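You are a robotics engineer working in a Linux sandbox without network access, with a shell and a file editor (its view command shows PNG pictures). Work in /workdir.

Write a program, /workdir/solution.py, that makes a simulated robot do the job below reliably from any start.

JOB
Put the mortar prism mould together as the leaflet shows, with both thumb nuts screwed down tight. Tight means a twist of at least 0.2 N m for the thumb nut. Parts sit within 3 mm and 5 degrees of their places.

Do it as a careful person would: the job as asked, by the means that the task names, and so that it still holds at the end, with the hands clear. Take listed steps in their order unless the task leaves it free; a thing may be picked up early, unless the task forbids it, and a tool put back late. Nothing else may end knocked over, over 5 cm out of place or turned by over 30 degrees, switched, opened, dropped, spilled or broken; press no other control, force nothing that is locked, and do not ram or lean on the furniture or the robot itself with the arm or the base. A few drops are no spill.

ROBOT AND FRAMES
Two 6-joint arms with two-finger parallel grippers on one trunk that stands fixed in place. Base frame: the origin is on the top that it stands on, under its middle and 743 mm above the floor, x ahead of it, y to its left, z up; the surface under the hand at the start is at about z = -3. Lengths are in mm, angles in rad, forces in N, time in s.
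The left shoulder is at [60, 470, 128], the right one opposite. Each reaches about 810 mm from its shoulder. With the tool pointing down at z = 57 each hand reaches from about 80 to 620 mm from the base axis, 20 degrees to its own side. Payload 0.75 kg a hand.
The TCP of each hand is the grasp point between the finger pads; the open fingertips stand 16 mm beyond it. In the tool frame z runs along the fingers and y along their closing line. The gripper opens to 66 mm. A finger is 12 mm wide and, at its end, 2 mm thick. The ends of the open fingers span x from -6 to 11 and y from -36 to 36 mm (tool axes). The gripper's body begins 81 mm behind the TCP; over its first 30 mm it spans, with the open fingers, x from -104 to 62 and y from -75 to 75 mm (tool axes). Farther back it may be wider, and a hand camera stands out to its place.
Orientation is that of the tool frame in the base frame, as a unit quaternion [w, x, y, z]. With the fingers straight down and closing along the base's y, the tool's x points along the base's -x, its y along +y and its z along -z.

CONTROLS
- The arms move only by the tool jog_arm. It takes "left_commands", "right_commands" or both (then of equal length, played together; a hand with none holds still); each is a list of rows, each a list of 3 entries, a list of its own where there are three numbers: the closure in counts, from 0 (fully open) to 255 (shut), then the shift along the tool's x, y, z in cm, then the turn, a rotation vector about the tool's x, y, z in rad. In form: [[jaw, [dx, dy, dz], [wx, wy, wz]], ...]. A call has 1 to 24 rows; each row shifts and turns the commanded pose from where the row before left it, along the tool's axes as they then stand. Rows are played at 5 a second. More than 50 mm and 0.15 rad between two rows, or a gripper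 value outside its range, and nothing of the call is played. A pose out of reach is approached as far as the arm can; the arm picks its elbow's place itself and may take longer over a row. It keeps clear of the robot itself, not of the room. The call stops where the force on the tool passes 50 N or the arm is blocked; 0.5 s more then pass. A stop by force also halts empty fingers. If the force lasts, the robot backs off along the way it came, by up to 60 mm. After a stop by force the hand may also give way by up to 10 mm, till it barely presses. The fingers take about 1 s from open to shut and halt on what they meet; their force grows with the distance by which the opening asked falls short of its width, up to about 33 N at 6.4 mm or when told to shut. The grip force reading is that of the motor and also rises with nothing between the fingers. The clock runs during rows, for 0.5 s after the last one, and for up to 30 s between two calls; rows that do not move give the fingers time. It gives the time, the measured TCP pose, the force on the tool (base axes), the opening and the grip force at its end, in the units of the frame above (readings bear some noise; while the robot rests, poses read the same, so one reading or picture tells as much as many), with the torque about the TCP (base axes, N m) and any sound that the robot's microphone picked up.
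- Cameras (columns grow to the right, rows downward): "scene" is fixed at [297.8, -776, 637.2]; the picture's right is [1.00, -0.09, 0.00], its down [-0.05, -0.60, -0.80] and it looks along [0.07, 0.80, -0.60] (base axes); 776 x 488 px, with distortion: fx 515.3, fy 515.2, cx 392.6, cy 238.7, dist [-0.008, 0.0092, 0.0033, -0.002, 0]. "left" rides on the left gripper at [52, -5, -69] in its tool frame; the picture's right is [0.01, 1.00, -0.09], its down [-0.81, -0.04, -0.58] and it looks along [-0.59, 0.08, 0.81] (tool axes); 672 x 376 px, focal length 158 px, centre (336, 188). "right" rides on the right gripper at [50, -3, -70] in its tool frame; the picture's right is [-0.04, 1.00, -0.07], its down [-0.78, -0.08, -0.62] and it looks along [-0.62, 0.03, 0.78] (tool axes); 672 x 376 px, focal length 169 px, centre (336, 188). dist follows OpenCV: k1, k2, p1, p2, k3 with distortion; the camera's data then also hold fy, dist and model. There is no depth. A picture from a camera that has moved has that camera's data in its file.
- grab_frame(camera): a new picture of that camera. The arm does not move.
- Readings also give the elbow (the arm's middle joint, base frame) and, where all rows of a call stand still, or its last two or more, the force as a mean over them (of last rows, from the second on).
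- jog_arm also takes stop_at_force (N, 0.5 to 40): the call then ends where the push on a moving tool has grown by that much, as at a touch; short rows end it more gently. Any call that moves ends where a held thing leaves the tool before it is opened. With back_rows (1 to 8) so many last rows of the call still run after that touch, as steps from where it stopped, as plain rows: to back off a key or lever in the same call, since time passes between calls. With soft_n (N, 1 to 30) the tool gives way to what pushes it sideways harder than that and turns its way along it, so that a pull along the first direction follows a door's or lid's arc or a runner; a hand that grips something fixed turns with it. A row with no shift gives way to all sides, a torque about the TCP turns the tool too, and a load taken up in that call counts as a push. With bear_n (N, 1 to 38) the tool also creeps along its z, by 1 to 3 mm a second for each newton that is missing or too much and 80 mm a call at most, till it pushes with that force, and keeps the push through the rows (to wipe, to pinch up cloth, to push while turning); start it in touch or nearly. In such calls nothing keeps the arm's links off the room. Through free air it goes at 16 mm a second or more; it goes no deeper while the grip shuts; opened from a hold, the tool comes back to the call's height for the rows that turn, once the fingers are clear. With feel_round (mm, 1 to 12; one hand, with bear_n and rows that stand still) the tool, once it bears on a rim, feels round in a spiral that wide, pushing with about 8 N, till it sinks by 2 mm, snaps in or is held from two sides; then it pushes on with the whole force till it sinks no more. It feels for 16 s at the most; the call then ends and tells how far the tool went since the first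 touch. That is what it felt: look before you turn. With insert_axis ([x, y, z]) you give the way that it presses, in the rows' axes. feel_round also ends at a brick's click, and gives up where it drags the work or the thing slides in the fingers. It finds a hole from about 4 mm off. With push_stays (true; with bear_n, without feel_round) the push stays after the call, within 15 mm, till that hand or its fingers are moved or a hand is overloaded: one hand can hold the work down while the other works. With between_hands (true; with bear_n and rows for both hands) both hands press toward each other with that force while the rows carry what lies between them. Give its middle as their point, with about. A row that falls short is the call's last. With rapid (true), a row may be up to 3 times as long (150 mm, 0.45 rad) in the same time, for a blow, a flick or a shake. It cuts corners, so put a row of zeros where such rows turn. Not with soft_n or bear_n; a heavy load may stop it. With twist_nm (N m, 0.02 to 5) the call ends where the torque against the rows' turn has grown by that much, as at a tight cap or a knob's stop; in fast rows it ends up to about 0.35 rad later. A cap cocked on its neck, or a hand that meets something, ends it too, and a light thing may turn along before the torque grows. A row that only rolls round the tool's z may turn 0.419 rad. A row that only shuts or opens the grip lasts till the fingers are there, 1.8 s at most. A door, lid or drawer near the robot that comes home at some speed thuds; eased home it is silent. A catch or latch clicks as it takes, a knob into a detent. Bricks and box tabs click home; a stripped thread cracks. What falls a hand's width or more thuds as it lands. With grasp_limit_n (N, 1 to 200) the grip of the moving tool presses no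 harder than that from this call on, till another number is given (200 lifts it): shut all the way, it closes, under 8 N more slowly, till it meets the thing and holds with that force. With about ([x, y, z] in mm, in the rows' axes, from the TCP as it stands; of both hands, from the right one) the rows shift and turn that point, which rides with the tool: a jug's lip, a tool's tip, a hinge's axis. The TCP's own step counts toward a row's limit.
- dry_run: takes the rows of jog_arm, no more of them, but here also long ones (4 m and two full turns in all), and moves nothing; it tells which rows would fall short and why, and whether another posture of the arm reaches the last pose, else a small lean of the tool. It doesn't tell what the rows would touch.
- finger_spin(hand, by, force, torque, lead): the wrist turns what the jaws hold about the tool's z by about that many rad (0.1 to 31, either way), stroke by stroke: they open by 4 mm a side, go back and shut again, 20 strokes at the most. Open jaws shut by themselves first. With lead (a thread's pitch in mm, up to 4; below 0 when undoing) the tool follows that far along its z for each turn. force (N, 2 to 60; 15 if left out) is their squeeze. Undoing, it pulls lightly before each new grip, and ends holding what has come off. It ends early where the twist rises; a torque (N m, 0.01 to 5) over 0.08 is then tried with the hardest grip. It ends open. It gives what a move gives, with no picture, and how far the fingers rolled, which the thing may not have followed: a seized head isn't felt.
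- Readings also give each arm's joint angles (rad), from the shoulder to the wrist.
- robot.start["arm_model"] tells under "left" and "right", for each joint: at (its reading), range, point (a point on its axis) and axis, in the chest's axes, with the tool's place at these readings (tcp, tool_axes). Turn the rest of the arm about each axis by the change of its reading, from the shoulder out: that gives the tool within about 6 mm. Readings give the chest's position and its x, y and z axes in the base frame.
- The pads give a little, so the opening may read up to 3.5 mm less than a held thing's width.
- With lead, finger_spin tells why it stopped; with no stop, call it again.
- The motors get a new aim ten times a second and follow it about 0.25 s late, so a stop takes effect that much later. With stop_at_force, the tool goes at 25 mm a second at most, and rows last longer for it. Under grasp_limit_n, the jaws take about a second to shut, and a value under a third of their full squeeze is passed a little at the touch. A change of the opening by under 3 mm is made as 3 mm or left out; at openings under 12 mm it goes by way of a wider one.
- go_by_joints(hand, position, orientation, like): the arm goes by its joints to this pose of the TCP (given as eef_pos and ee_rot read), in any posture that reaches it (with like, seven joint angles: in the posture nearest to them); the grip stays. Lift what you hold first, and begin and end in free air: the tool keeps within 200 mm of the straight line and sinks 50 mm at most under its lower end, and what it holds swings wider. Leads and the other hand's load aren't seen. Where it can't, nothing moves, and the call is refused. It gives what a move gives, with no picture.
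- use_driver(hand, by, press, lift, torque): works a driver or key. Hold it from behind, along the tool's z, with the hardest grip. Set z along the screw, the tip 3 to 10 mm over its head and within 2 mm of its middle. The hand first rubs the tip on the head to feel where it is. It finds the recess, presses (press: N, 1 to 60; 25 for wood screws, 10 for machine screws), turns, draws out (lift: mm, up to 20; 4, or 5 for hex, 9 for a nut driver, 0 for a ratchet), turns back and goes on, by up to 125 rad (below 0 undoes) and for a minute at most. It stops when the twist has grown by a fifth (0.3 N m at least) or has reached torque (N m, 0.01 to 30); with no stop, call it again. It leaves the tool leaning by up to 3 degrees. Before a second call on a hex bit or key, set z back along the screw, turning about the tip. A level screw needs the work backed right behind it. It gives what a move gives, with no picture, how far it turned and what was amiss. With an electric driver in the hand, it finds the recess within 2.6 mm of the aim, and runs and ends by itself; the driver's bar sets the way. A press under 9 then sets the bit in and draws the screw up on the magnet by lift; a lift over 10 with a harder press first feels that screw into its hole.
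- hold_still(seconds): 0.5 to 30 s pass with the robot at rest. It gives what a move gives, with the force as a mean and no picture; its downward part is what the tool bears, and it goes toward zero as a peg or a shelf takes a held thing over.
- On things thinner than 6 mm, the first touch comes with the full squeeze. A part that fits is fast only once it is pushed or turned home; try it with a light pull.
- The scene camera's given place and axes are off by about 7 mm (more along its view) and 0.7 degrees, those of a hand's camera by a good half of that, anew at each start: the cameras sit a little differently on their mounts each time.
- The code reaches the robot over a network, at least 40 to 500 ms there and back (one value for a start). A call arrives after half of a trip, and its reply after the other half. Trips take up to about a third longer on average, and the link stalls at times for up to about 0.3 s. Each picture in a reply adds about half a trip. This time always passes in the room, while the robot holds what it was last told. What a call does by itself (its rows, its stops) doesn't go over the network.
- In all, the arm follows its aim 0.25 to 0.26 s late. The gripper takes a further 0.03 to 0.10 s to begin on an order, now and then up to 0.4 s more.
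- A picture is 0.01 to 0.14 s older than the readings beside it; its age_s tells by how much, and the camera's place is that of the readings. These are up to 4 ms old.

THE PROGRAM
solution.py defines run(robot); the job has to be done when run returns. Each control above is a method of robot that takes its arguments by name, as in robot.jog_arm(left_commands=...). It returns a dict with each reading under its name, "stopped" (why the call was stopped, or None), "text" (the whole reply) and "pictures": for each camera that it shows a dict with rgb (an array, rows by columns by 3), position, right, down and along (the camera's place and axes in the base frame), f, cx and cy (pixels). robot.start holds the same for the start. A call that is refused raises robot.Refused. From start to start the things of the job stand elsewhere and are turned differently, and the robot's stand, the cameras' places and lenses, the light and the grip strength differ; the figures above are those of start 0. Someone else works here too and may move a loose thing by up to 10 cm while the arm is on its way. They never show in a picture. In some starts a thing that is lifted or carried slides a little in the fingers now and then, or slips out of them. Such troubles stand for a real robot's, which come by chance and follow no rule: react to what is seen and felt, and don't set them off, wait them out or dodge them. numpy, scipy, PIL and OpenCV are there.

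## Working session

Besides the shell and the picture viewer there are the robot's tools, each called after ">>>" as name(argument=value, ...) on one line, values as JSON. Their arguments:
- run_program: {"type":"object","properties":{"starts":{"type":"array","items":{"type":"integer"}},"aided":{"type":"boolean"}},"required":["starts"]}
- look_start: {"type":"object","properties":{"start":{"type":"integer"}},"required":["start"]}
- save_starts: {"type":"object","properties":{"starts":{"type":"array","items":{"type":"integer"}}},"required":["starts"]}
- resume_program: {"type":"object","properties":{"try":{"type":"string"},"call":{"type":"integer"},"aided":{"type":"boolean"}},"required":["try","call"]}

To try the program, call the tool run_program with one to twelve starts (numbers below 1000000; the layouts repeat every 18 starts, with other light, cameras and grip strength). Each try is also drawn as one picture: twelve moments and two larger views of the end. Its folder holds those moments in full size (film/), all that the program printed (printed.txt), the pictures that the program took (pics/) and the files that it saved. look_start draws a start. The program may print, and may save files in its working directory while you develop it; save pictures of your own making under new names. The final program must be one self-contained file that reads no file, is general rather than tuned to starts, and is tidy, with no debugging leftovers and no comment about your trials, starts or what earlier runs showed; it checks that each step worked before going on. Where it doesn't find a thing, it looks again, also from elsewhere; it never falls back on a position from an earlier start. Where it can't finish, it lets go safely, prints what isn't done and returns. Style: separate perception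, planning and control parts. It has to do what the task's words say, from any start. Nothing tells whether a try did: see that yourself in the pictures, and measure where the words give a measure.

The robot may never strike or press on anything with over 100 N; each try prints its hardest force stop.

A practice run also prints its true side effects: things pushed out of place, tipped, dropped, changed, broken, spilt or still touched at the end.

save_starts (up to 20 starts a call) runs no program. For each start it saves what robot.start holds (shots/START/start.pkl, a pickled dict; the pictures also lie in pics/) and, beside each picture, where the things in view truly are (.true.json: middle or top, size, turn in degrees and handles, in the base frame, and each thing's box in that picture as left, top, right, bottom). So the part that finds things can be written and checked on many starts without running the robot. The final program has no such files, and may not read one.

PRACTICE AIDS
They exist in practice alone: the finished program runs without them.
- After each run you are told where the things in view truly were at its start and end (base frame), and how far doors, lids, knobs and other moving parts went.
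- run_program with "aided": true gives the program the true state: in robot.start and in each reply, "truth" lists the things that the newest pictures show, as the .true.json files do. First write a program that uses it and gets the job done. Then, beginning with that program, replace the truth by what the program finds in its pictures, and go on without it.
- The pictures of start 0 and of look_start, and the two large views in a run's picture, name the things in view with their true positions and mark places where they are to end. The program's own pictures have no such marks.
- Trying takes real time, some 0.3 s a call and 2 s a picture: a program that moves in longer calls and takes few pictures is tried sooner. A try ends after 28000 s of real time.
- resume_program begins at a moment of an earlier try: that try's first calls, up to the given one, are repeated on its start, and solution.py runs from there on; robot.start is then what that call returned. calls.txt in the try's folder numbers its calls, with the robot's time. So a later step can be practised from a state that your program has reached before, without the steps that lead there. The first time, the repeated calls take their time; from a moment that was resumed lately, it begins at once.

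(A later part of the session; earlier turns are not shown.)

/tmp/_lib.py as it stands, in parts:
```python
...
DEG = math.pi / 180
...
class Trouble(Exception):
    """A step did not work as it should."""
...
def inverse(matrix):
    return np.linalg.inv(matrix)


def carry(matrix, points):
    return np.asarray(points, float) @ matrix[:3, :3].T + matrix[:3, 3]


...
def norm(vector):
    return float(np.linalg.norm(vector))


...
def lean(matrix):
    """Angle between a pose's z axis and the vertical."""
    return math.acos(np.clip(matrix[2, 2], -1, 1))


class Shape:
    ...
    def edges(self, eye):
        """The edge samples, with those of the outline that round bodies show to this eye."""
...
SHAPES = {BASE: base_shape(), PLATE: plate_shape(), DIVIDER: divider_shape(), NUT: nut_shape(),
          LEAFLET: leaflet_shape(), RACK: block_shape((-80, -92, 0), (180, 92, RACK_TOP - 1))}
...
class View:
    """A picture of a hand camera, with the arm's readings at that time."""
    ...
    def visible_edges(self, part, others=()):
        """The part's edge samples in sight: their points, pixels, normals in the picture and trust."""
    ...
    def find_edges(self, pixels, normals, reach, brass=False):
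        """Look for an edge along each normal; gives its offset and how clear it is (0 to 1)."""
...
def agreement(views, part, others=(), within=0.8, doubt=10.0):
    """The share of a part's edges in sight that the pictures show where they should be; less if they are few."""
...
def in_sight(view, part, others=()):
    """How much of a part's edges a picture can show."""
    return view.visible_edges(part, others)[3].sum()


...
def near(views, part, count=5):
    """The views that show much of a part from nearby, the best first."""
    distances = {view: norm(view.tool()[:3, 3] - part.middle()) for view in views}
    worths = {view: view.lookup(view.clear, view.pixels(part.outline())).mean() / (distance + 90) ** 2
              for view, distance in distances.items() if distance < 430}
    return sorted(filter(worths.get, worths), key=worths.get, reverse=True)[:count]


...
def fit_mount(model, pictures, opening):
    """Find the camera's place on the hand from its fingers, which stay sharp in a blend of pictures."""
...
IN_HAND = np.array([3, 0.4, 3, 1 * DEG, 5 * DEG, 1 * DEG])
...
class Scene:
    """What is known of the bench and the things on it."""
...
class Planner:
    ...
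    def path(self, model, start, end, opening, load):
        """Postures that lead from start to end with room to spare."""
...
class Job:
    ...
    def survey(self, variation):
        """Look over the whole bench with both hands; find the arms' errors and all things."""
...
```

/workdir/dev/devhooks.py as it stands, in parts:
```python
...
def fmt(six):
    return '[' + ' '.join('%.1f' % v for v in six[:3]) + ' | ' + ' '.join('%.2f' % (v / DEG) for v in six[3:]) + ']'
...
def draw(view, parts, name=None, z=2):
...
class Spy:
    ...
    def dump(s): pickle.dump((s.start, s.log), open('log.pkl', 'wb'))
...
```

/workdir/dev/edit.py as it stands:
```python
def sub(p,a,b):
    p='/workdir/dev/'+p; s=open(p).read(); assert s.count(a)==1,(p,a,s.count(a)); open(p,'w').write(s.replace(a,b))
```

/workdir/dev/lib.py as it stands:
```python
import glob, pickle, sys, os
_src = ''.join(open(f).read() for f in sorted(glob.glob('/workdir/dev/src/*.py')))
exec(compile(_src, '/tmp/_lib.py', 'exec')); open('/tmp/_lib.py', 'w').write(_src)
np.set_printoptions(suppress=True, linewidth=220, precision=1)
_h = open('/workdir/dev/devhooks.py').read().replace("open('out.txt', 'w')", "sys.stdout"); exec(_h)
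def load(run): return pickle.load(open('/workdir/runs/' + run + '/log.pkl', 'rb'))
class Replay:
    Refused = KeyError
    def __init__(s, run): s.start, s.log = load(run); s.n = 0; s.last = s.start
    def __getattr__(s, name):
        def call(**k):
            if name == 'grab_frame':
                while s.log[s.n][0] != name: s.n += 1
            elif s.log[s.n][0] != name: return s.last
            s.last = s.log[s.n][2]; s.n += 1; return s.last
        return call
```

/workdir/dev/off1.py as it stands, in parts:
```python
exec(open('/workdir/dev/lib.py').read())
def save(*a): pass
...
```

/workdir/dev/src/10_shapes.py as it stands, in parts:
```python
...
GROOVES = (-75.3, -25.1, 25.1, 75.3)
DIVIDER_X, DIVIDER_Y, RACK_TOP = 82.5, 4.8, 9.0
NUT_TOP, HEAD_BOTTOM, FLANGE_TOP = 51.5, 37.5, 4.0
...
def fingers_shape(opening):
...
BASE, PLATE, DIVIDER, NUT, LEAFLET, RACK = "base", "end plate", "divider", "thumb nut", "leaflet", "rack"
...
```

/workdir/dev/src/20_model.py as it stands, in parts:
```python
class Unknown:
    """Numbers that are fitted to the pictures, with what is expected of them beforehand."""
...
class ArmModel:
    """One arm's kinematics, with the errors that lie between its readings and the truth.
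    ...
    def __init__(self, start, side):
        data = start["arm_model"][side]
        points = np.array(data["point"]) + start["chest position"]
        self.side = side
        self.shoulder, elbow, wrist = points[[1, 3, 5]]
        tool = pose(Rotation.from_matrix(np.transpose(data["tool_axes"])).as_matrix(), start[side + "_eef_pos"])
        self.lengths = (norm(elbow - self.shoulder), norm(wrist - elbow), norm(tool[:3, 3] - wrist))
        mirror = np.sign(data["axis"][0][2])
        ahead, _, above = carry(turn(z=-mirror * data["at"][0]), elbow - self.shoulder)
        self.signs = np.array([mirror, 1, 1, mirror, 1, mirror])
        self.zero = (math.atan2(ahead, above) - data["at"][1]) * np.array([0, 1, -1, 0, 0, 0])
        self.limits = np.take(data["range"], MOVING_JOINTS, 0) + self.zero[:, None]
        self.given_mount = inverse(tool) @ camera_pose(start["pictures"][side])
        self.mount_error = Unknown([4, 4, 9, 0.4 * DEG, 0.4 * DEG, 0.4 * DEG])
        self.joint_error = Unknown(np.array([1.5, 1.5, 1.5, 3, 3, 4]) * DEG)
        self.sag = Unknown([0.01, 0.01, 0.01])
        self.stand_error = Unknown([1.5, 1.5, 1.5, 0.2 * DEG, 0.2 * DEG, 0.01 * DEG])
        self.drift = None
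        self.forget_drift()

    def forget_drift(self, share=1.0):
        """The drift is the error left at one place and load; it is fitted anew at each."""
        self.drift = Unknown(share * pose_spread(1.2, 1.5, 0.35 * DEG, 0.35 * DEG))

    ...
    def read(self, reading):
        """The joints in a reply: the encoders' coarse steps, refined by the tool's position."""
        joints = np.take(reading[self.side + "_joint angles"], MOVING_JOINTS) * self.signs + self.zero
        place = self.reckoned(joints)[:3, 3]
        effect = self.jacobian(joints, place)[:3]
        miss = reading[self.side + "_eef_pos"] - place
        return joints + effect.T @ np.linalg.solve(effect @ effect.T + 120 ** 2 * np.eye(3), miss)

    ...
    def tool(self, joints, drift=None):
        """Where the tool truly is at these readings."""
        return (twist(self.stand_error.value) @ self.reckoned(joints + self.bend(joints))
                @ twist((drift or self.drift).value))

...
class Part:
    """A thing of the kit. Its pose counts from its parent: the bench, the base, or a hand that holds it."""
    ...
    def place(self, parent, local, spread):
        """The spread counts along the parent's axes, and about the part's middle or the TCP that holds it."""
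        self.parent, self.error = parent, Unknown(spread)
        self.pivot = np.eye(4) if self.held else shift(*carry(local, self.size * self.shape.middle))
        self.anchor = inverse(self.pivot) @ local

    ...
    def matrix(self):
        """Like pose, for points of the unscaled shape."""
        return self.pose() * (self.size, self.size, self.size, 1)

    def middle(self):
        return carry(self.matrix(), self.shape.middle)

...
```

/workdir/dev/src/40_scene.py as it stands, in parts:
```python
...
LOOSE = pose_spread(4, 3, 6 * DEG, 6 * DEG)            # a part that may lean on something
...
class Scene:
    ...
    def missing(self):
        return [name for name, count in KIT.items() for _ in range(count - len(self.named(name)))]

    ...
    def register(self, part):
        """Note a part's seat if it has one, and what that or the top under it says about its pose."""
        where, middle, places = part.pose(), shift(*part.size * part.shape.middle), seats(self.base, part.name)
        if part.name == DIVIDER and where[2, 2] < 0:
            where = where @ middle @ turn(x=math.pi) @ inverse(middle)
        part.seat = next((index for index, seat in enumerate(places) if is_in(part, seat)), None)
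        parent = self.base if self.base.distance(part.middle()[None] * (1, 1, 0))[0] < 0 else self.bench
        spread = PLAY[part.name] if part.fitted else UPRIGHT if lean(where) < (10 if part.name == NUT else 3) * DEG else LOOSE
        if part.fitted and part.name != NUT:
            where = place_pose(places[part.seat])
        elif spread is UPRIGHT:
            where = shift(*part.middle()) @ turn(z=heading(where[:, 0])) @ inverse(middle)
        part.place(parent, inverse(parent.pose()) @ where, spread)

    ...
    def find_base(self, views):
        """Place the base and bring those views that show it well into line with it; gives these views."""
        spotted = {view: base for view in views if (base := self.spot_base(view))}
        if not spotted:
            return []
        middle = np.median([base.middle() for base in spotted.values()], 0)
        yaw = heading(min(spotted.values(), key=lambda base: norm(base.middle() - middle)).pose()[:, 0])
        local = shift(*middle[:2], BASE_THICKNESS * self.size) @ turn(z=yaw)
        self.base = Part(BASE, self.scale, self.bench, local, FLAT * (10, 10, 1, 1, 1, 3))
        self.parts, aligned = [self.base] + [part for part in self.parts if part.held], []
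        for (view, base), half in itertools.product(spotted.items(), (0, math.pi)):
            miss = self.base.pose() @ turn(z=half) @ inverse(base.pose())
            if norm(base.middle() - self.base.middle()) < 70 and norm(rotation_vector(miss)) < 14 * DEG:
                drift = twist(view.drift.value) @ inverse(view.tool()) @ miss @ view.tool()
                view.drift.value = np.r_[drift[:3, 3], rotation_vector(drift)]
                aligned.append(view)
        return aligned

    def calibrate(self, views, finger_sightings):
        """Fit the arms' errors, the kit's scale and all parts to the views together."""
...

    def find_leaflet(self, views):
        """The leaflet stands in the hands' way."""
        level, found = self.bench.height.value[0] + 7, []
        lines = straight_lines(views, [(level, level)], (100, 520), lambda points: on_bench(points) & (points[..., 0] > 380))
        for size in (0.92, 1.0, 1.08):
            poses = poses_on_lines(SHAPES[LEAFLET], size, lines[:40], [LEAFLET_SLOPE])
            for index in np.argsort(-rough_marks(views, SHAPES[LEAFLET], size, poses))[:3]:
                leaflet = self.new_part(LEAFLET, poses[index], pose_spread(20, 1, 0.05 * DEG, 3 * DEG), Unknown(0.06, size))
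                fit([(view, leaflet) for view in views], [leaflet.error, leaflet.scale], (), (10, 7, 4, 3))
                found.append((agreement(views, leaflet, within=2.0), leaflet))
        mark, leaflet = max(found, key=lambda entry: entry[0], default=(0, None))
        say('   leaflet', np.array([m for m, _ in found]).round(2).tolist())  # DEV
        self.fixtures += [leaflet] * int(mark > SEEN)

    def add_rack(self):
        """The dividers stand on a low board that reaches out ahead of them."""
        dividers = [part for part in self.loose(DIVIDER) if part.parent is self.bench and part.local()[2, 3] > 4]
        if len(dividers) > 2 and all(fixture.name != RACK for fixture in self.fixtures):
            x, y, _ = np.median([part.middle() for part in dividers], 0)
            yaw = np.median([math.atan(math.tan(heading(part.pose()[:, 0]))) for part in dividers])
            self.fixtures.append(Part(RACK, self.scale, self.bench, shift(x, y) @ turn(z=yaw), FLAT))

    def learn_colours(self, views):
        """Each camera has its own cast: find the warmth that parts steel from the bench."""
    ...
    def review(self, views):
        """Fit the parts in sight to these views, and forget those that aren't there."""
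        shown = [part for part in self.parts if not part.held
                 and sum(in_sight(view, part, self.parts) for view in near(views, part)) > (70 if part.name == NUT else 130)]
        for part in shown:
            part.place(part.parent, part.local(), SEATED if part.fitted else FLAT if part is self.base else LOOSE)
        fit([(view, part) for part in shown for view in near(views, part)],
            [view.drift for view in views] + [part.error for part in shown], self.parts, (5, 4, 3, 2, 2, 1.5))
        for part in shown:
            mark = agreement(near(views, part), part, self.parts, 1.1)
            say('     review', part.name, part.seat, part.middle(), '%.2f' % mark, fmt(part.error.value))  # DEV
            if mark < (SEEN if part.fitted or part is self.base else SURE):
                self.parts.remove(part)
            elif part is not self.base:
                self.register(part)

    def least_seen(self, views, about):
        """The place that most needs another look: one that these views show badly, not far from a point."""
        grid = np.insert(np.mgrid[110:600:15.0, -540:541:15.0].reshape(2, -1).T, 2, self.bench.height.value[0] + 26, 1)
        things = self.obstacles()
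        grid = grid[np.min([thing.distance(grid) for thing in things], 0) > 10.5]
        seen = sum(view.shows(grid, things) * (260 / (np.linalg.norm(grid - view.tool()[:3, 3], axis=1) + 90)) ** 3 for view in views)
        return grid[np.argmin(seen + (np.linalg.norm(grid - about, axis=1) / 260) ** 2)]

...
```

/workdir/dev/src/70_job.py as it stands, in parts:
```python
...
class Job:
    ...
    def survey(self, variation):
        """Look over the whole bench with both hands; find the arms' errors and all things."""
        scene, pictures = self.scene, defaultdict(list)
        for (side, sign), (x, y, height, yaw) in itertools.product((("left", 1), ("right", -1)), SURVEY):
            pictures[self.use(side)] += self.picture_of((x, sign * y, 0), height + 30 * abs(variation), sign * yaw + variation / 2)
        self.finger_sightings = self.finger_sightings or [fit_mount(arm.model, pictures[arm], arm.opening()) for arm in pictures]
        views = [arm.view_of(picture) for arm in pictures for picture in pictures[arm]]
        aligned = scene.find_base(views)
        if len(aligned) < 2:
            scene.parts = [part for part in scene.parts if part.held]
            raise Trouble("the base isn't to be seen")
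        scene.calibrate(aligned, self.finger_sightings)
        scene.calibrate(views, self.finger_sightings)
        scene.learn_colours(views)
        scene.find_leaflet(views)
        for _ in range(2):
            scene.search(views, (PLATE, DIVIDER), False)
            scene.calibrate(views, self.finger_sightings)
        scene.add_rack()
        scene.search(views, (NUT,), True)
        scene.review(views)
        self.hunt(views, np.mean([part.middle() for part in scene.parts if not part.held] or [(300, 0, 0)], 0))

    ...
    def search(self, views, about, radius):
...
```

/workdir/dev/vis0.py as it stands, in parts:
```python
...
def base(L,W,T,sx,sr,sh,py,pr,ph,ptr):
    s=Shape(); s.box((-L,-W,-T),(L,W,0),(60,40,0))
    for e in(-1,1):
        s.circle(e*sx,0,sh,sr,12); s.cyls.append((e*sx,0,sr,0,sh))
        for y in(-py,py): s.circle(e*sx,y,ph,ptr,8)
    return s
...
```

View /tmp/a.png

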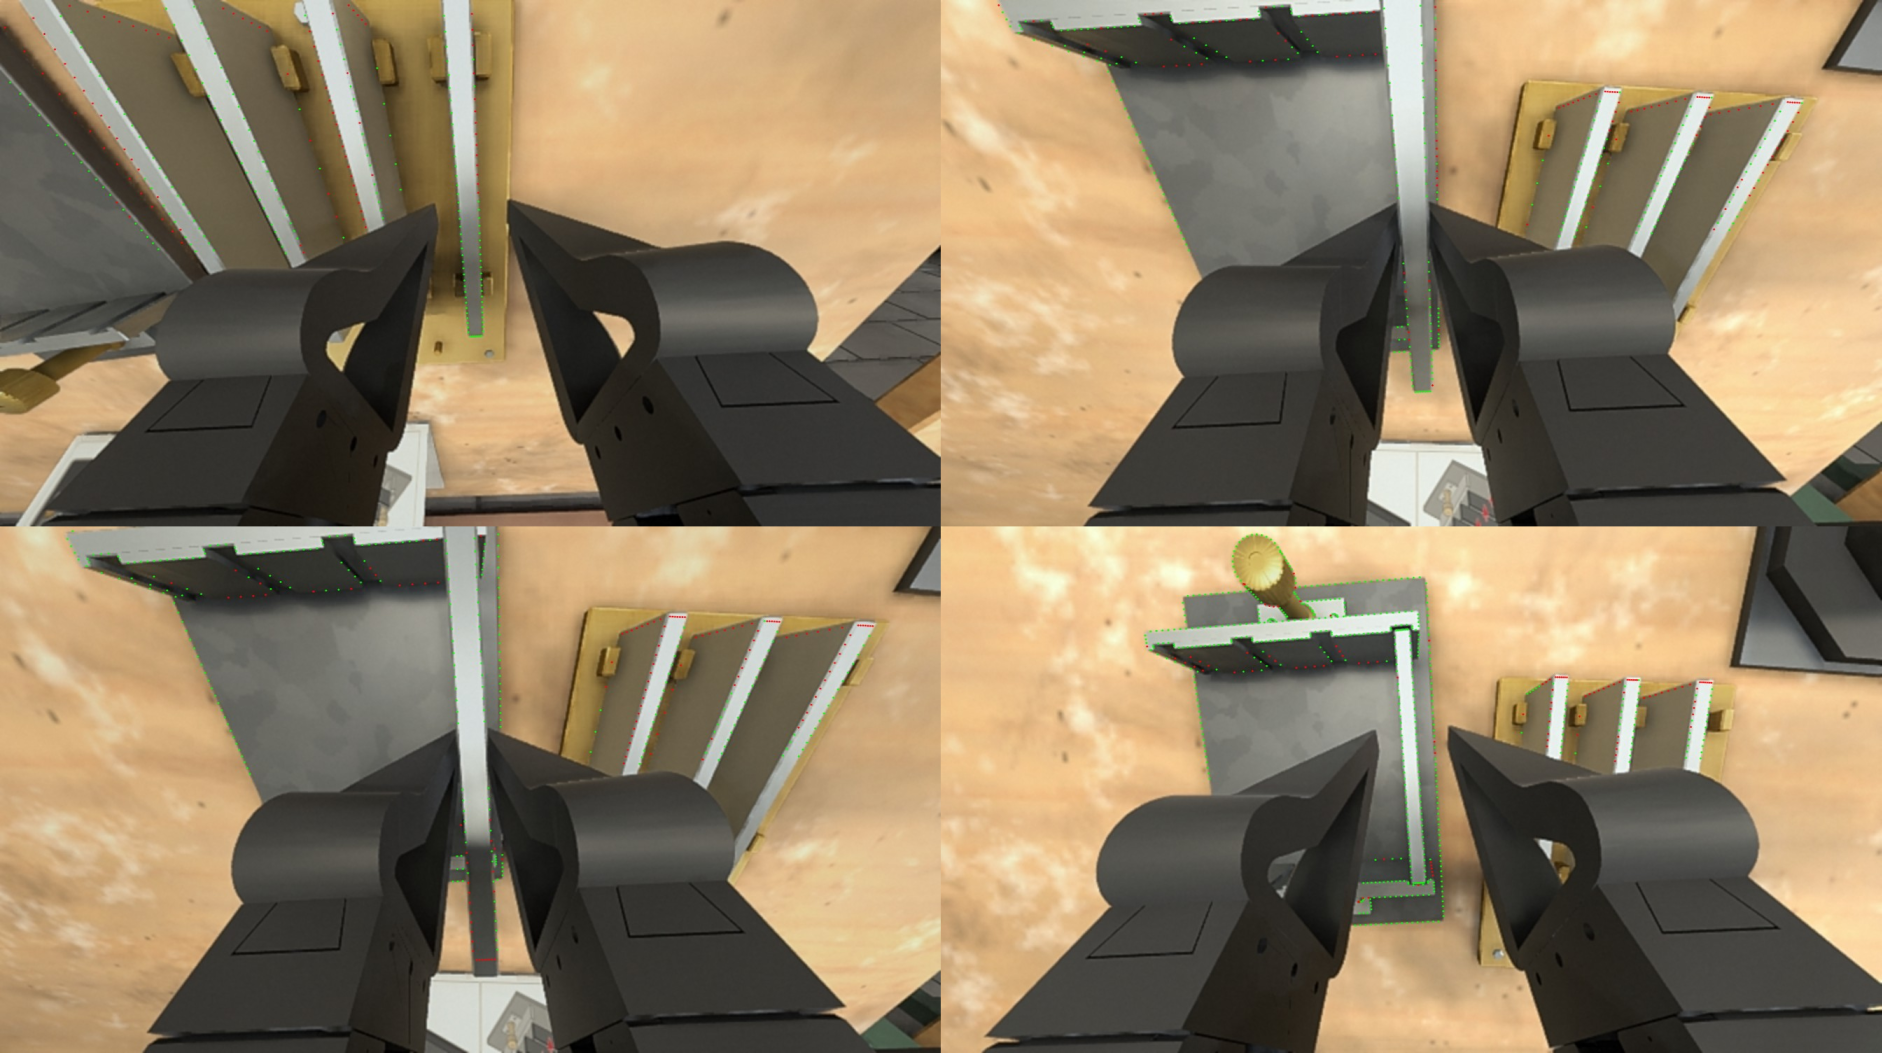

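```bash
cd /workdir/dev; cat >> lib.py <<'EOF'
def restore(run, n, robot=None):
    class U(pickle.Unpickler):
        def persistent_load(s, k): return robot if k == 'robot' else SHAPES[k[6:]] if k.startswith('shape:') else globals()[k]
    return U(open('/workdir/runs/%s/job_%04d.pkl' % (run, n), 'rb')).load()
EOF
cat > div0.py <<'EOF'
exec(open('lib.py').read())
st,log=load('017_start2')
job=restore('017_start2',667); m=job.arms['left'].model
for a,b in ((660,680),(755,775),(1005,1025)):
  for i in range(a,b):
    n,k,r=log[i]
    if n=='grab_frame' and k['camera']=='left':
        v=View(m,r['pictures']['left'],9.5)
        t=max([t for t in r['truth'] if 'divider' in t['name']],key=lambda t:t['centre'][2])
        T=v.tool(); print(i,t['centre'],t['tilt'],t.get('size'),'tool',T[:3,3],'tooltilt %.1f'%(180-lean(T)/DEG),'in hand',carry(inverse(T),np.array(t['centre'])-(0,0,4)))
        part=job.arms['left'].load
        part.place(m,inverse(job.move.grasp),IN_HAND)
        pts,px,nn,tr=v.visible_edges(part); o,c=v.find_edges(px,nn,3)
        e=px+nn*o[:,None]; L=pts[:,1]<-4.7; R=pts[:,1]>4.7; top=pts[:,2]>39
        n_=min((L&top).sum(),(R&top).sum())
        w=np.abs(e[L&top][-n_:,0]-e[R&top][-n_:,0]); w0=np.abs(px[L&top][-n_:,0]-px[R&top][-n_:,0])
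        print('   w0',w0[::3],'\n   dw',(w-w0)[::3],'end',o[~L&~R])
EOF
python3 div0.py
```

```text
666 [277.0, 341.0, 98.0] 1 [163.0, 10.0, 40.0] tool [275.35 340.28 104.23] tooltilt 9.6 in hand [-3.35  0.72  9.81]
   w0 [13.33 14.01 14.76 15.59 16.52 17.58 21.72 23.58 25.78 28.43] 
   dw [ 0.52  0.9   0.98  0.36  0.47  1.11  1.19 -0.31 -2.37 -0.33] end [2.4  2.65 2.67 2.69 2.65 2.61 2.53]
670 [268.0, 106.0, 97.0] 7 [163.0, 10.0, 40.0] tool [267.39 104.93 102.11] tooltilt 15.9 in hand [-3.23  0.89  8.56]
   w0 [13.33 14.01 14.76 15.59 16.52 17.58 21.72 23.58 25.78 28.43] 
   dw [ 0.37  0.69  1.01  0.39  1.46  1.19 -2.56 -2.64 -2.43 -2.77] end [2.46 2.62 2.63 2.66 2.61 2.57 2.49]
674 [270.0, 110.0, 80.0] 7 [163.0, 10.0, 40.0] tool [268.42 108.56  85.04] tooltilt 16.2 in hand [-4.21  1.11  8.2 ]
   w0 [13.33 14.01 14.76 15.59 16.52 17.58 21.72 23.58 25.78 28.43] 
   dw [-0.05  0.8   1.35 -0.68  0.82  1.24 -2.54 -2.76 -2.36 -0.08] end [2.5  2.66 2.66 2.68 2.62 2.56 2.45]
759 [280.0, 294.0, 99.0] 0 [163.0, 10.0, 40.0] tool [280.71 292.84 104.62] tooltilt 10.0 in hand [-1.01  1.19  9.59]
   w0 [13.33 14.01 14.76 15.59 16.52 17.58 21.72 23.58 25.78 28.43] 
   dw [ 0.52  0.87  0.95  0.48  1.21  1.    1.33 -2.53 -2.44 -2.98] end [1.76 1.76 1.66 1.65 1.6  1.52 1.51]
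766 [268.0, 59.0, 93.0] 6 [163.0, 10.0, 40.0] tool [261.67  56.71  97.52] tooltilt 16.2 in hand [ 3.94 -1.36 10.03]
   w0 [13.33 14.01 14.76 15.59 16.52 17.58 21.72 23.58 25.78 28.43] 
   dw [ 0.69  0.92  0.88 -0.49  1.48  1.22  1.18 -0.63 -2.81  2.5 ] end [2.04 2.07 2.4  0.73 1.47 1.63 1.66]
769 [267.0, 58.0, 82.0] 7 [163.0, 10.0, 40.0] tool [260.    55.79  86.1 ] tooltilt 16.7 in hand [ 4.59 -1.24  9.84]
   w0 [13.33 14.01 14.76 15.59 16.52 17.58 21.72 23.58 25.78 28.43] 
   dw [ 0.71  0.91  1.16  0.12  1.56 -0.28  1.11 -2.34 -2.79  2.49] end [1.8  1.81 1.74 1.72 1.66 1.58 1.51]
1009 [279.0, 250.0, 98.0] 4 [163.0, 10.0, 40.0] tool [280.82 248.69  97.14] tooltilt 5.9 in hand [1.5  1.54 3.2 ]
   w0 [13.33 14.01 14.76 15.59 16.52 17.58 21.72 23.58 25.78 28.43] 
   dw [ 0.23 -0.22  1.16  1.44  1.55  2.25  2.24  0.37  1.2   1.91] end [-0.22 -0.1  -0.16 -0.22 -0.32 -0.39 -0.41]
1014 [271.0, 58.0, 97.0] 4 [163.0, 10.0, 40.0] tool [263.53  55.68  95.48] tooltilt 9.3 in hand [ 7.21 -1.24  3.71]
   w0 [13.33 14.01 14.76 15.59 16.52 17.58 21.72 23.58 25.78 28.43] 
   dw [-0.23  1.37  1.16  0.73  1.62 -2.91  1.38  0.15  1.18  1.41] end [-0.15 -0.08 -0.16 -0.15 -0.2  -0.3  -0.47]
1018 [267.0, 59.0, 77.0] 5 [163.0, 10.0, 40.0] tool [259.58  56.87  75.62] tooltilt 10.2 in hand [ 7.05 -1.1   3.95]
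   w0 [13.33 14.01 14.76 15.59 16.52 17.58 21.72 23.58 25.78 28.43] 
   dw [-0.3   1.25  1.61 -0.25  2.06  0.97  1.39  0.48  1.2   1.47] end [-0.04 -0.   -0.07 -0.1  -0.14 -0.23 -0.1 ]
```

```bash
cd /workdir/dev; cat > off2.py <<'EOF'
exec(open('/workdir/dev/lib.py').read())
def save(*a): pass
def report(*a): pass
def note(*a): pass
_say=say
def say(*a): pass
class Done(Exception): pass
_cal=Scene.calibrate; cnt=[0]
def cal(self,views,fs):
    _cal(self,views,fs); cnt[0]+=1
    print('cal',len(views),'scale %.4f h %.1f'%(self.size,self.bench.height.value[0]),self.base.middle(),'fingers',['%.2f'%agreement([v],f,within=.4) for v,f in fs])
    print('   base',' '.join('%s%d/%d'%(v.model.side[0],100*agreement([v],self.base,self.parts),in_sight(v,self.base,self.parts)) for v in views))
    if cnt[0] in (1,4):
      for m in dict.fromkeys(v.model for v in views): print('   ',m.side,fmt(m.mount_error.value),m.joint_error.value/DEG,m.sag.value*1e3)
    if cnt[0]==4: 
        global V; V=views; raise Done
Scene.calibrate=cal
for run in sys.argv[1:]:
    job=Job(Replay(run)); cnt[0]=0; print(run)
    try: job.survey(0.0)
    except Done: pass
ims=[draw(v,job.scene.parts,z=1) for v in V[:9]]
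cv2.imwrite('/tmp/a.png',np.vstack([np.hstack(ims[i:i+3]) for i in range(0,9,3)]))
EOF
python3 off2.py 016_start7 017_start7; ls ../runs/017_start7/job*; python3 - <<'EOF'
exec(open('/workdir/dev/lib.py').read())
for f in sorted(glob.glob('/workdir/runs/017_start7/job*'))[-2:]:
    j=restore('017_start7',int(f[-8:-4])); print(j.scene.size,j.scene.bench.height.value)
    for a in j.arms.values(): m=a.model; print('   ',m.side,fmt(m.mount_error.value),m.joint_error.value/DEG,m.sag.value*1e3)
EOF
```

```text
016_start7
cal 10 scale 0.9496 h -3.1 [344.95 -37.82  10.88] fingers ['0.91', '0.90']
   base l87/169 l82/252 l80/159 l80/240 l78/158 l83/132 r78/197 r74/223 r73/220 r74/173
    left [-0.5 2.2 -4.3 | -0.30 -0.15 -0.11] [-0.88  0.88  0.14  2.76 -0.69  0.44] [-4.93 -3.07 -2.32]
    right [-2.0 1.2 -9.0 | -0.11 -0.01 0.24] [-0.45  0.52  0.01  1.15 -0.26  1.13] [-3.64  0.1   0.45]
cal 20 scale 0.9515 h -7.2 [345.36 -37.76   6.8 ] fingers ['0.91', '0.90']
   base l0/0 l32/111 l87/169 l65/252 l56/113 l36/35 l80/159 l81/240 l78/158 l83/132 r0/0 r45/117 r78/197 r73/225 r73/220 r69/99 r60/149 r75/173 r60/90 r75/113
cal 20 scale 0.9501 h -5.9 [345.18 -37.7    8.2 ] fingers ['0.91', '0.90']
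   base l0/0 l53/107 l87/169 l83/249 l86/114 l67/33 l81/159 l81/240 l79/158 l83/132 r0/0 r74/117 r77/197 r73/223 r72/220 r59/99 r61/149 r74/173 r73/90 r75/113
cal 20 scale 0.9501 h -6.3 [345.12 -37.79   7.84] fingers ['0.91', '0.90']
   base l0/0 l54/107 l87/169 l83/249 l86/114 l67/33 l81/159 l81/240 l79/158 l83/132 r0/0 r73/117 r77/197 r73/223 r71/220 r61/99 r61/149 r75/173 r73/90 r75/113
    left [-0.3 2.2 -4.3 | -0.25 -0.22 -0.11] [-0.92  0.61  0.72  2.8  -1.36  0.28] [-1.86 -1.73 -0.66]
    right [-2.3 1.1 -8.8 | -0.16 0.15 0.23] [-0.49  0.54  0.33  1.24 -0.76  1.25] [-3.1   2.28  1.8 ]
017_start7
cal 10 scale 0.9573 h -6.9 [346.95 -39.41   7.06] fingers ['0.91', '0.90']
   base l88/169 l61/252 l81/159 l81/241 l80/156 l83/132 r76/196 r74/220 r76/220 r73/173
    left [-0.4 2.1 -4.3 | -0.33 -0.20 -0.12] [-0.73  3.89 -2.24  2.64  0.69  0.93] [-18.45  -9.21  -4.88]
    right [-2.1 1.2 -9.0 | -0.07 0.02 0.24] [-0.71  0.23  0.6   1.14 -0.74  1.2 ] [-3.19  1.21 -0.04]
cal 20 scale 0.9562 h -7.2 [347.03 -38.8    6.84] fingers ['0.91', '0.90']
   base l0/0 l30/111 l88/169 l60/252 l48/114 l7/37 l82/159 l81/241 l80/156 l83/132 r0/0 r22/116 r76/196 r74/221 r75/220 r26/99 r60/149 r73/173 r31/91 r73/113
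cal 20 scale 0.9564 h -6.2 [348.47 -38.32   7.84] fingers ['0.91', '0.90']
   base l0/0 l9/111 l88/169 l61/251 l8/115 l6/36 l81/159 l81/241 l80/156 l81/132 r0/0 r79/115 r76/196 r74/220 r75/220 r49/99 r60/149 r73/173 r71/90 r73/113
cal 20 scale 0.9572 h -5.8 [348.71 -38.46   8.17] fingers ['0.91', '0.90']
   base l0/0 l33/104 l88/169 l61/241 l40/114 l5/36 l80/159 l81/241 l80/156 l79/132 r0/0 r79/115 r76/196 r74/220 r75/220 r44/99 r61/149 r72/173 r52/90 r73/113
    left [-0.3 2.2 -4.3 | -0.30 -0.29 -0.12] [-0.46  4.35 -2.32  2.52  0.53  1.03] [-23.13  -8.61   0.89]
    right [-2.3 1.0 -8.9 | -0.20 0.11 0.23] [-0.82  0.6   0.22  1.18 -0.78  1.16] [-5.2   1.44  0.45]
../runs/017_start7/job_0000.pkl
../runs/017_start7/job_0073.pkl
../runs/017_start7/job_0093.pkl
../runs/017_start7/job_0130.pkl
../runs/017_start7/job_0149.pkl
../runs/017_start7/job_0181.pkl
../runs/017_start7/job_0207.pkl
../runs/017_start7/job_0233.pkl
../runs/017_start7/job_0252.pkl
../runs/017_start7/job_0266.pkl
../runs/017_start7/job_0297.pkl
../runs/017_start7/job_0453.pkl
../runs/017_start7/job_0496.pkl
../runs/017_start7/job_0536.pkl
../runs/017_start7/job_0558.pkl
../runs/017_start7/job_0586.pkl
../runs/017_start7/job_0630.pkl
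0.9538866123089698 [-12.5]
    left [-0.3 2.4 -4.4 | -0.15 -0.27 -0.11] [-0.85  2.68 -0.17  2.86 -1.65  0.77] [-10.2   -0.25  -1.61]
    right [-2.2 1.1 -8.8 | -0.16 0.08 0.23] [-0.79  1.32  0.68  1.25 -1.35  1.24] [-6.49  1.73  1.45]
0.9538866123089698 [-12.5]
    left [-0.3 2.4 -4.4 | -0.15 -0.27 -0.11] [-0.85  2.68 -0.17  2.86 -1.65  0.77] [-10.2   -0.25  -1.61]
    right [-2.2 1.1 -8.8 | -0.16 0.08 0.23] [-0.79  1.32  0.68  1.25 -1.35  1.24] [-6.49  1.73  1.45]
```

View /tmp/a.png

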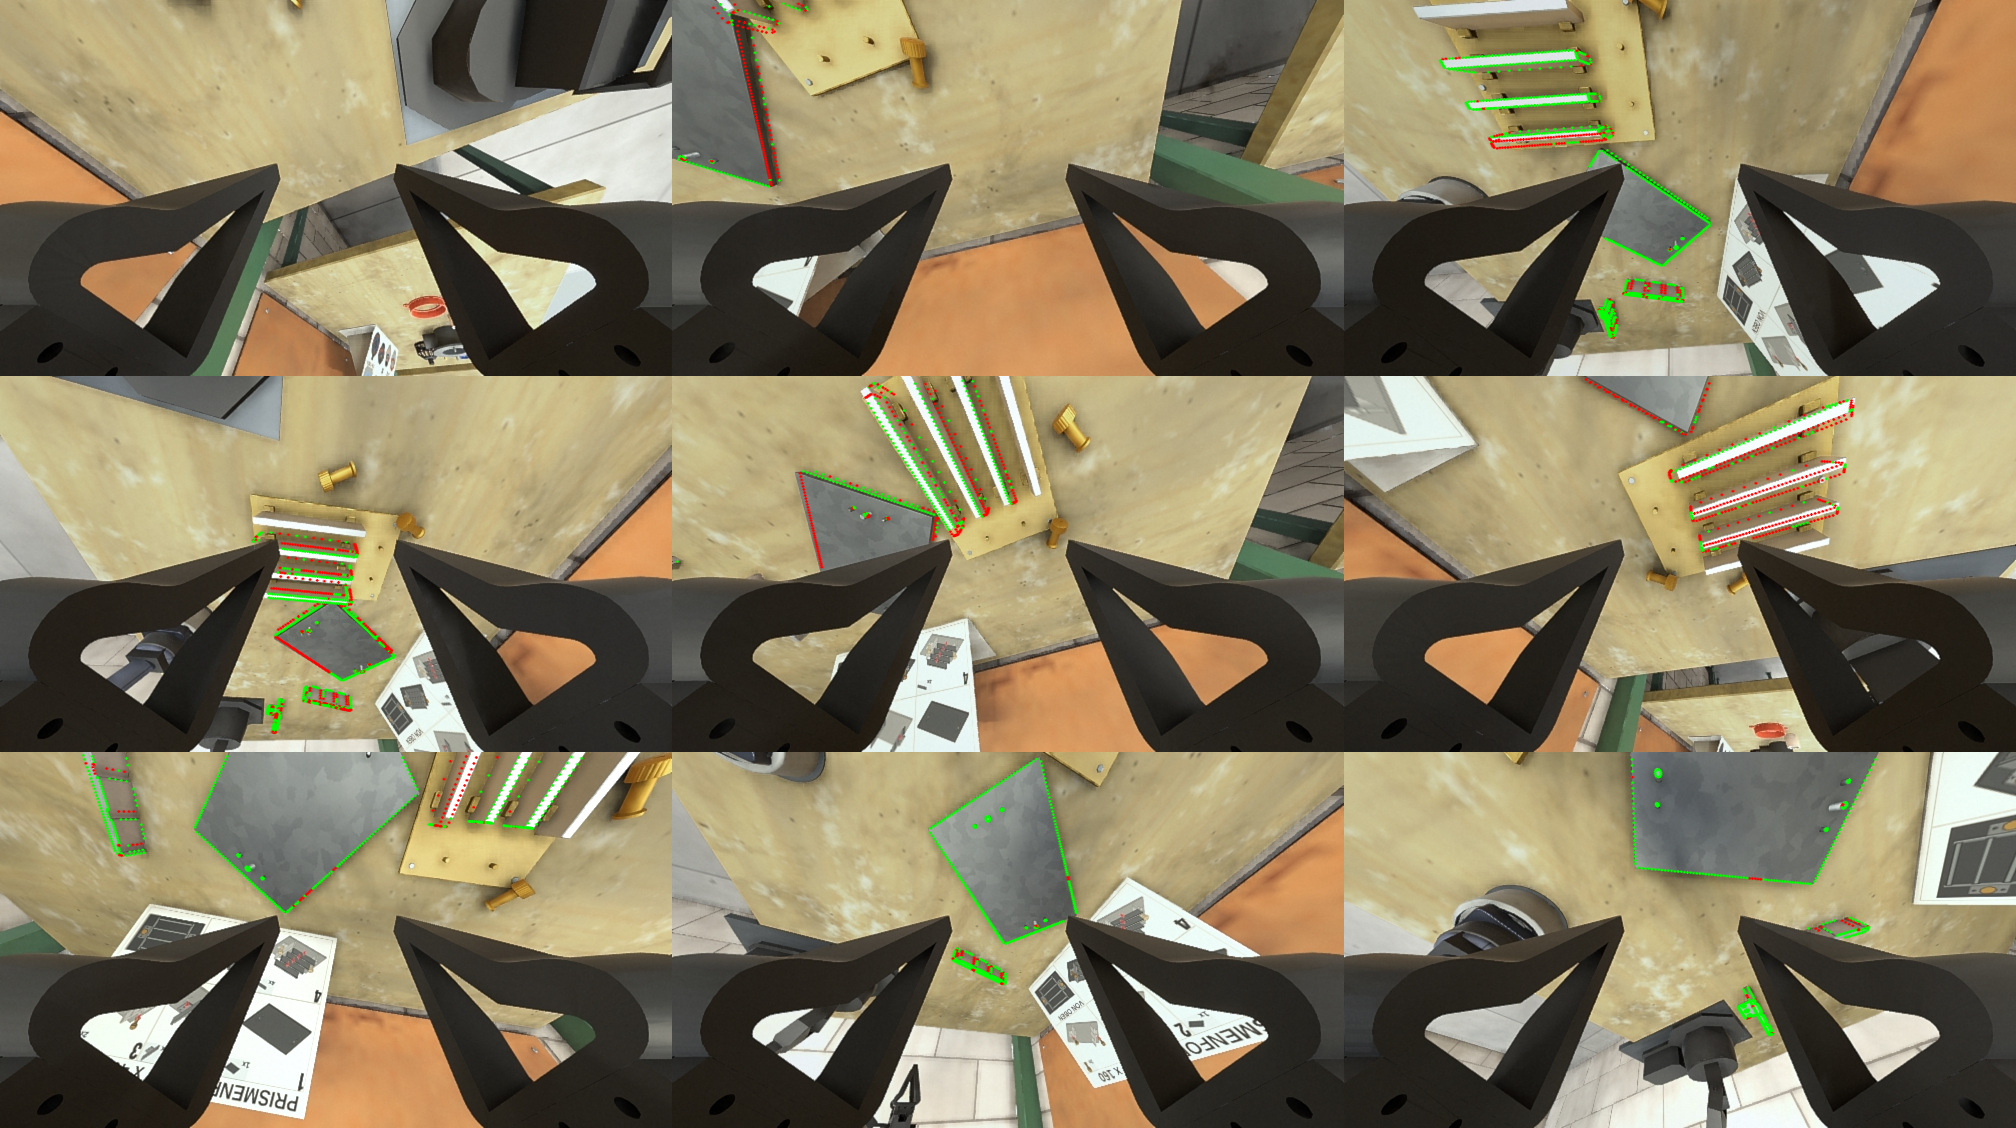

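```bash
cd /workdir/dev; python3 - <<'EOF'
from edit import sub
sub('src/70_job.py',"""        aligned = scene.find_base(views)
        if len(aligned) < 2:
            scene.parts = [part for part in scene.parts if part.held]
            raise Trouble("the base isn't to be seen")
        scene.calibrate(aligned, self.finger_sightings)
        scene.calibrate(views, self.finger_sightings)
        scene.learn_colours(views)
        scene.find_leaflet(views)
        for _ in range(2):
            scene.search(views, (PLATE, DIVIDER), False)
            scene.calibrate(views, self.finger_sightings)
        scene.add_rack()
        scene.search(views, (NUT,), True)
        scene.review(views)
""","""        scene.establish(views, self.finger_sightings)
""")
sub('src/40_scene.py',"""    def least_seen(self""","""    def establish(self, views, finger_sightings):
        \"\"\"Find the arms' errors and all things anew, from views of the whole bench.\"\"\"
        self.calibrate(self.find_base(views), finger_sightings)
        self.calibrate(views, finger_sightings)
        self.learn_colours(views)
        self.find_leaflet(views)
        for _ in range(2):
            self.search(views, (PLATE, DIVIDER), False)
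            self.calibrate(views, finger_sightings)
        self.add_rack()
        self.search(views, (NUT,), True)
        self.review(views)

    def least_seen(self""")
sub('src/40_scene.py',"""        if not spotted:
            return []
""","""        if len(spotted) < 2:
            raise Trouble("the base isn't to be seen")
""")
sub('src/40_scene.py',"(10 if part.name == NUT else 3) * DEG","9 * DEG")
sub('src/40_scene.py',"FLAT if part is self.base else LOOSE)","FLAT if part is self.base else part.error.spread)")
sub('src/10_shapes.py',"82.5, 4.8, 9.0","82.5, 5.0, 9.0")
EOF
cat > bench.py <<'EOF'
exec(open('/workdir/dev/lib.py').read())
import multiprocessing as mp
cv2.setNumThreads(1)
def say(*a): pass
def survey_data(run):
    f='/tmp/sv_%s.pkl'%run
    if not os.path.exists(f):
        st,log=load(run); pics=defaultdict(list); truth={}
        for n,k,r in log[:45]:
            if n=='grab_frame' and k['camera']!='scene': pics[k['camera']].append(r['pictures'][k['camera']])
            for t in r.get('truth',[]): truth[(t['name'],tuple(np.round(np.array(t['centre'])/4)))]=t
        me={}
        for s in pics:
            m=ArmModel(st,s); fit_mount(m,pics[s],66.0); me[s]=m.mount_error.value
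        pickle.dump((st,dict(pics),list(truth.values()),me),open(f,'wb'))
    return pickle.load(open(f,'rb'))
def setup(run):
    st,pics,truth,me=survey_data(run); views=[]; fs=[]; models={}
    for s in pics:
        m=models[s]=ArmModel(st,s); m.mount_error.value=me[s].copy()
        v=View(m,dict(pics[s][0],rgb=np.mean([p['rgb'] for p in pics[s]],0)),66.0); v.clear[3:-3,3:-3]=True
        fs.append((v,Part("fingers", Unknown(1, 1), m, np.eye(4), np.ones(6), fingers_shape(66.0))))
        for p in pics[s]: m.forget_drift(.5); views.append(View(m,p,66.0))
    return views,fs,models,truth
def one(run):
    views,fs,models,truth=setup(run); sc=Scene(); t=time.time()
    try: sc.establish(views,fs)
    except Trouble as e: return run+' '+str(e)
    E=[]
    for p in sc.parts:
        c=carry(p.matrix(), {BASE: (0, 0, 2), PLATE: (-8.6, 0, 20)}.get(p.name, p.shape.middle))
        E.append(min([c-t['centre'] for t in truth if t['name'].endswith(p.name)]+[np.full(3,99.)],key=norm))
    E=np.array(E); med=np.median(E,0)
    va=[np.average([agreement([v],p,sc.parts) for p in sc.parts if p.name!=NUT],weights=[in_sight(v,p,sc.parts)*(v in near(views,p,12))+1e-9 for p in sc.parts if p.name!=NUT]) for v in views if sum(in_sight(v,p,sc.parts)*(v in near(views,p,12)) for p in sc.parts if p.name!=NUT)>100]
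    return '%-12s %2.0fs s%.3f miss %s off %s worst %.1f agree mean %.2f min %.2f | '%(run,time.time()-t,sc.size,[n[0] for n in sc.missing()],med,np.abs(E-med).max(),np.mean(va),min(va))+' '.join('%s %s'%(m.joint_error.value/DEG,(m.sag.value*1e3).round()) for m in models.values())
if __name__=='__main__':
    runs=sys.argv[1:] or ['017_start7','016_start7','015_start7','017_start2']+['013_start%d'%i for i in range(18,30)]
    with mp.Pool(2) as P:
        for l in P.imap(one,runs): print(l,flush=True)
EOF
OMP_NUM_THREADS=1 python3 bench.py
```

```text
017_start7   23s s0.956 miss ['d', 'd'] off [ 4.32 -0.3  -3.75] worst 3.9 agree mean 0.66 min 0.41 | [-0.55  3.26 -1.81  2.45 -0.03  0.97] [-12.  -8.  -7.] [-0.71  0.74  0.45  1.15 -1.13  1.23] [-4.  3.  2.]
016_start7   21s s0.950 miss [] off [ 0.5   1.9  -2.37] worst 2.2 agree mean 0.73 min 0.31 | [-0.92  0.62  0.6   2.83 -1.22  0.3 ] [-1. -2. -1.] [-0.51  0.51  0.33  1.25 -0.74  1.25] [-3.  2.  2.]
015_start7   23s s0.958 miss ['d'] off [ 3.85  0.54 -2.7 ] worst 6.3 agree mean 0.62 min 0.09 | [-0.46  3.39 -1.98  2.42  0.41  0.97] [-14.  -9.  -6.] [-0.79  0.91  0.31  1.27 -1.1   1.07] [-5.  2. -0.]
017_start2   23s s0.985 miss [] off [-1.45 -1.63 -2.98] worst 1.3 agree mean 0.79 min 0.66 | [ 0.95  0.5   0.01 -3.41  0.43 -3.05] [-1.  2.  1.] [ 0.04  0.3   0.53  0.02 -0.16 -1.27] [-1.  0.  3.]
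013_start18  19s s0.949 miss [] off [-0.11 -1.23 -2.24] worst 3.0 agree mean 0.77 min 0.57 | [ 0.31 -0.19  0.2  -2.19 -0.33  0.27] [-2. -1.  1.] [-0.36 -0.13  0.65  0.84 -0.13 -5.02] [ 1. -0. -0.]
013_start19  20s s1.038 miss [] off [ 5.3  -2.28 -1.9 ] worst 3.1 agree mean 0.75 min 0.55 | [-0.62  0.77 -0.06  1.38 -2.01  0.73] [3. 0. 0.] [ 1.26  0.4   0.33 -4.45 -1.19  4.74] [ 1. -1. -2.]
013_start20  21s s0.983 miss [] off [-3.22 -0.7  -1.16] worst 1.1 agree mean 0.81 min 0.70 | [ 0.96  0.13  0.18 -3.37  0.75 -3.06] [-1. -3. -2.] [ 0.13 -0.12  0.47  0.03 -0.08 -1.21] [1. 2. 2.]
013_start21  21s s1.048 miss [] off [-1.26  2.89 -3.54] worst 5.5 agree mean 0.75 min 0.55 | [ 0.16  0.47  0.94  0.54 -0.58 -1.31] [-3.  1. -1.] [ 0.56 -0.04  0.5  -0.08 -1.97  0.37] [-0. -0.  1.]
013_start22  21s s0.928 miss [] off [-6.02  4.28 -2.34] worst 3.7 agree mean 0.72 min 0.46 | [-0.71  0.8   0.18  3.37  1.82 -2.04] [-3. -0. -0.] [ 0.3  -0.15  1.32  0.79 -1.5   0.31] [ 0. -1. -1.]
013_start23  20s s1.043 miss [] off [-3.92  1.81 -4.05] worst 2.7 agree mean 0.74 min 0.45 | [0.1  0.41 0.41 0.11 0.83 1.24] [-3.  0. -2.] [ 0.46 -0.21  0.87  0.16 -1.13  3.37] [-1.  2.  2.]
013_start24  22s s0.948 miss [] off [ 1.19  0.2  -2.66] worst 1.6 agree mean 0.76 min 0.54 | [-0.33  0.9   0.19  0.12 -1.21  1.9 ] [-2.  0. -1.] [-0.99  0.03 -0.1   2.85  0.18  1.16] [-1.  1. -2.]
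013_start25  20s s0.949 miss [] off [ 1.41  1.87 -3.49] worst 2.5 agree mean 0.75 min 0.52 | [-0.96  0.8   0.46  2.84 -1.22  0.34] [-1. -3. -2.] [-0.54  0.1   0.84  1.36 -1.09  1.26] [ 0.  1. -1.]
013_start26  19s s0.992 miss [] off [-3.86 -0.43 -4.34] worst 2.6 agree mean 0.75 min 0.58 | [-0.84  0.42  0.73  1.56 -0.73 -2.55] [-1. -4. -6.] [ 0.11  0.48  0.75 -0.32  0.21 -0.46] [ 0.  2. -0.]
013_start27  18s s1.073 miss ['t'] off [-6.09  2.98 -2.24] worst 1.5 agree mean 0.74 min 0.44 | [-0.23 -0.27  0.19  0.84  1.68  0.16] [ 3. -0. -3.] [-0.78  0.15  0.73  3.37  0.27  1.64] [-2.  2.  0.]
013_start28  17s s1.011 miss [] off [-2.63  3.14 -4.71] worst 2.5 agree mean 0.76 min 0.68 | [-1.39  0.96  0.49  4.43 -0.06 -0.74] [-1. -1. -2.] [ 0.55 -0.    0.96 -0.5  -1.1  -0.32] [-2.  2.  1.]
013_start29  18s s0.949 miss [] off [-3.11  0.17 -2.69] worst 2.7 agree mean 0.77 min 0.60 | [-0.99  0.34  0.93  0.86 -1.75 -0.28] [-4.  0. -0.] [-0.67 -0.48  1.02  1.35  0.62  0.69] [0. 1. 1.]
```

```bash
cd /workdir/dev; python3 - <<'EOF'
from edit import sub
sub('src/20_model.py',"np.array([1.5, 1.5, 1.5, 3, 3, 4]) * DEG","np.array([1.0, 0.8, 0.8, 3, 2, 3]) * DEG")
sub('src/20_model.py',"Unknown([0.01, 0.01, 0.01])","Unknown([0.003, 0.003, 0.003])")
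sub('src/40_scene.py',"""        self.calibrate(self.find_base(views), finger_sightings)
        self.calibrate(views, finger_sightings)
""","""        self.calibrate(self.find_base(views), finger_sightings)
        self.recalibrate(views, finger_sightings)
""")
sub('src/40_scene.py',"""False)
            self.calibrate(views, finger_sightings)
""","""False)
            self.recalibrate(views, finger_sightings)
""")
sub('src/40_scene.py',"""    def find_leaflet(self""","""    def recalibrate(self, views, finger_sightings):
        \"\"\"Calibrate with each view back where its arm's errors put it, in case it has held on to wrong edges.\"\"\"
        for view in views:
            view.drift.value[:] = 0
        self.calibrate(views, finger_sightings)

    def find_leaflet(self""")
sub('src/40_scene.py',"""        return aligned
""","""        aligned.sort(key=lambda view: norm(view.tool()[:3, 3] - middle))
        return [view for model in {view.model for view in aligned} for view in [v for v in aligned if v.model is model][:4]]
""")
sub('src/40_scene.py',"those views that show it well into line with it; gives these views","the views that show it well into line with it; gives each hand's nearest")
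EOF
OMP_NUM_THREADS=1 python3 bench.py | cut -c1-150
```

```text
017_start7   19s s0.950 miss [] off [ 0.39  1.72 -1.83] worst 2.1 agree mean 0.74 min 0.40 | [-0.95  0.51  0.41  2.87 -1.1   0.28] [-1. -0. -0.] [-0.4
016_start7   19s s0.950 miss [] off [ 0.31  1.82 -1.71] worst 2.2 agree mean 0.73 min 0.29 | [-0.93  0.48  0.44  2.84 -1.13  0.29] [-1. -0. -0.] [-0.4
015_start7   19s s0.950 miss [] off [ 0.07  2.05 -2.1 ] worst 2.3 agree mean 0.74 min 0.31 | [-0.9   0.43  0.48  2.83 -1.15  0.28] [-1. -0. -0.] [-0.4
017_start2   20s s0.985 miss [] off [-1.86 -1.59 -2.3 ] worst 1.2 agree mean 0.79 min 0.66 | [ 0.93  0.34  0.09 -3.4   0.49 -3.07] [-0.  0.  0.] [ 0.0
013_start18  17s s0.949 miss [] off [-0.09 -1.05 -1.9 ] worst 2.5 agree mean 0.76 min 0.56 | [ 0.27 -0.28  0.2  -2.13 -0.38  0.21] [-0.  0.  0.] [-0.3
013_start19  18s s1.038 miss [] off [ 4.85 -1.2  -1.67] worst 2.5 agree mean 0.74 min 0.55 | [-0.63  0.85 -0.12  1.34 -1.88  0.63] [ 2. -0. -0.] [ 1.2
013_start20  17s s0.983 miss [] off [-3.03 -0.86 -1.05] worst 1.1 agree mean 0.80 min 0.62 | [ 0.95  0.08  0.04 -3.38  0.74 -3.05] [-1. -0. -0.] [ 0.1
013_start21  17s s1.047 miss [] off [-1.48  2.63 -2.72] worst 5.4 agree mean 0.75 min 0.52 | [ 0.13  0.29  0.89  0.56 -0.44 -1.33] [-1.  1. -0.] [ 0.5
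013_start22  18s s0.928 miss [] off [-5.69  4.39 -2.03] worst 3.6 agree mean 0.72 min 0.46 | [-0.72  0.54  0.21  3.39  1.84 -2.05] [-1.  0. -0.] [ 0.2
013_start23  17s s1.043 miss [] off [-4.17  1.54 -3.82] worst 3.1 agree mean 0.74 min 0.39 | [0.09 0.2  0.43 0.13 0.86 1.24] [-2.  0. -0.] [ 0.45 -0.2
013_start24  20s s0.947 miss [] off [ 0.89  0.46 -2.81] worst 1.6 agree mean 0.76 min 0.51 | [-0.36  0.68  0.28  0.14 -1.2   1.88] [-0.  0. -0.] [-0.9
013_start25  17s s0.948 miss [] off [ 1.01  1.62 -2.57] worst 2.3 agree mean 0.75 min 0.55 | [-0.91  0.57  0.32  2.76 -1.18  0.36] [-0. -0. -0.] [-0.4
013_start26  18s s0.992 miss [] off [-3.4  -0.74 -4.12] worst 2.6 agree mean 0.74 min 0.57 | [-0.84  0.32  0.56  1.57 -0.76 -2.52] [-0. -0. -1.] [ 0.0
013_start27  18s s1.073 miss ['t'] off [-6.02  2.78 -2.09] worst 1.3 agree mean 0.74 min 0.48 | [-0.2  -0.03  0.14  0.81  1.66  0.17] [ 1.  0. -0.] [-
013_start28  17s s1.010 miss [] off [-2.77  3.12 -4.02] worst 2.3 agree mean 0.76 min 0.67 | [-1.37  0.76  0.46  4.43 -0.01 -0.73] [-0.  0. -0.] [ 0.5
013_start29  18s s0.949 miss [] off [-2.7   0.2  -2.32] worst 2.7 agree mean 0.76 min 0.49 | [-0.96  0.12  0.83  0.89 -1.62 -0.27] [-2.  0. -0.] [-0.6
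```

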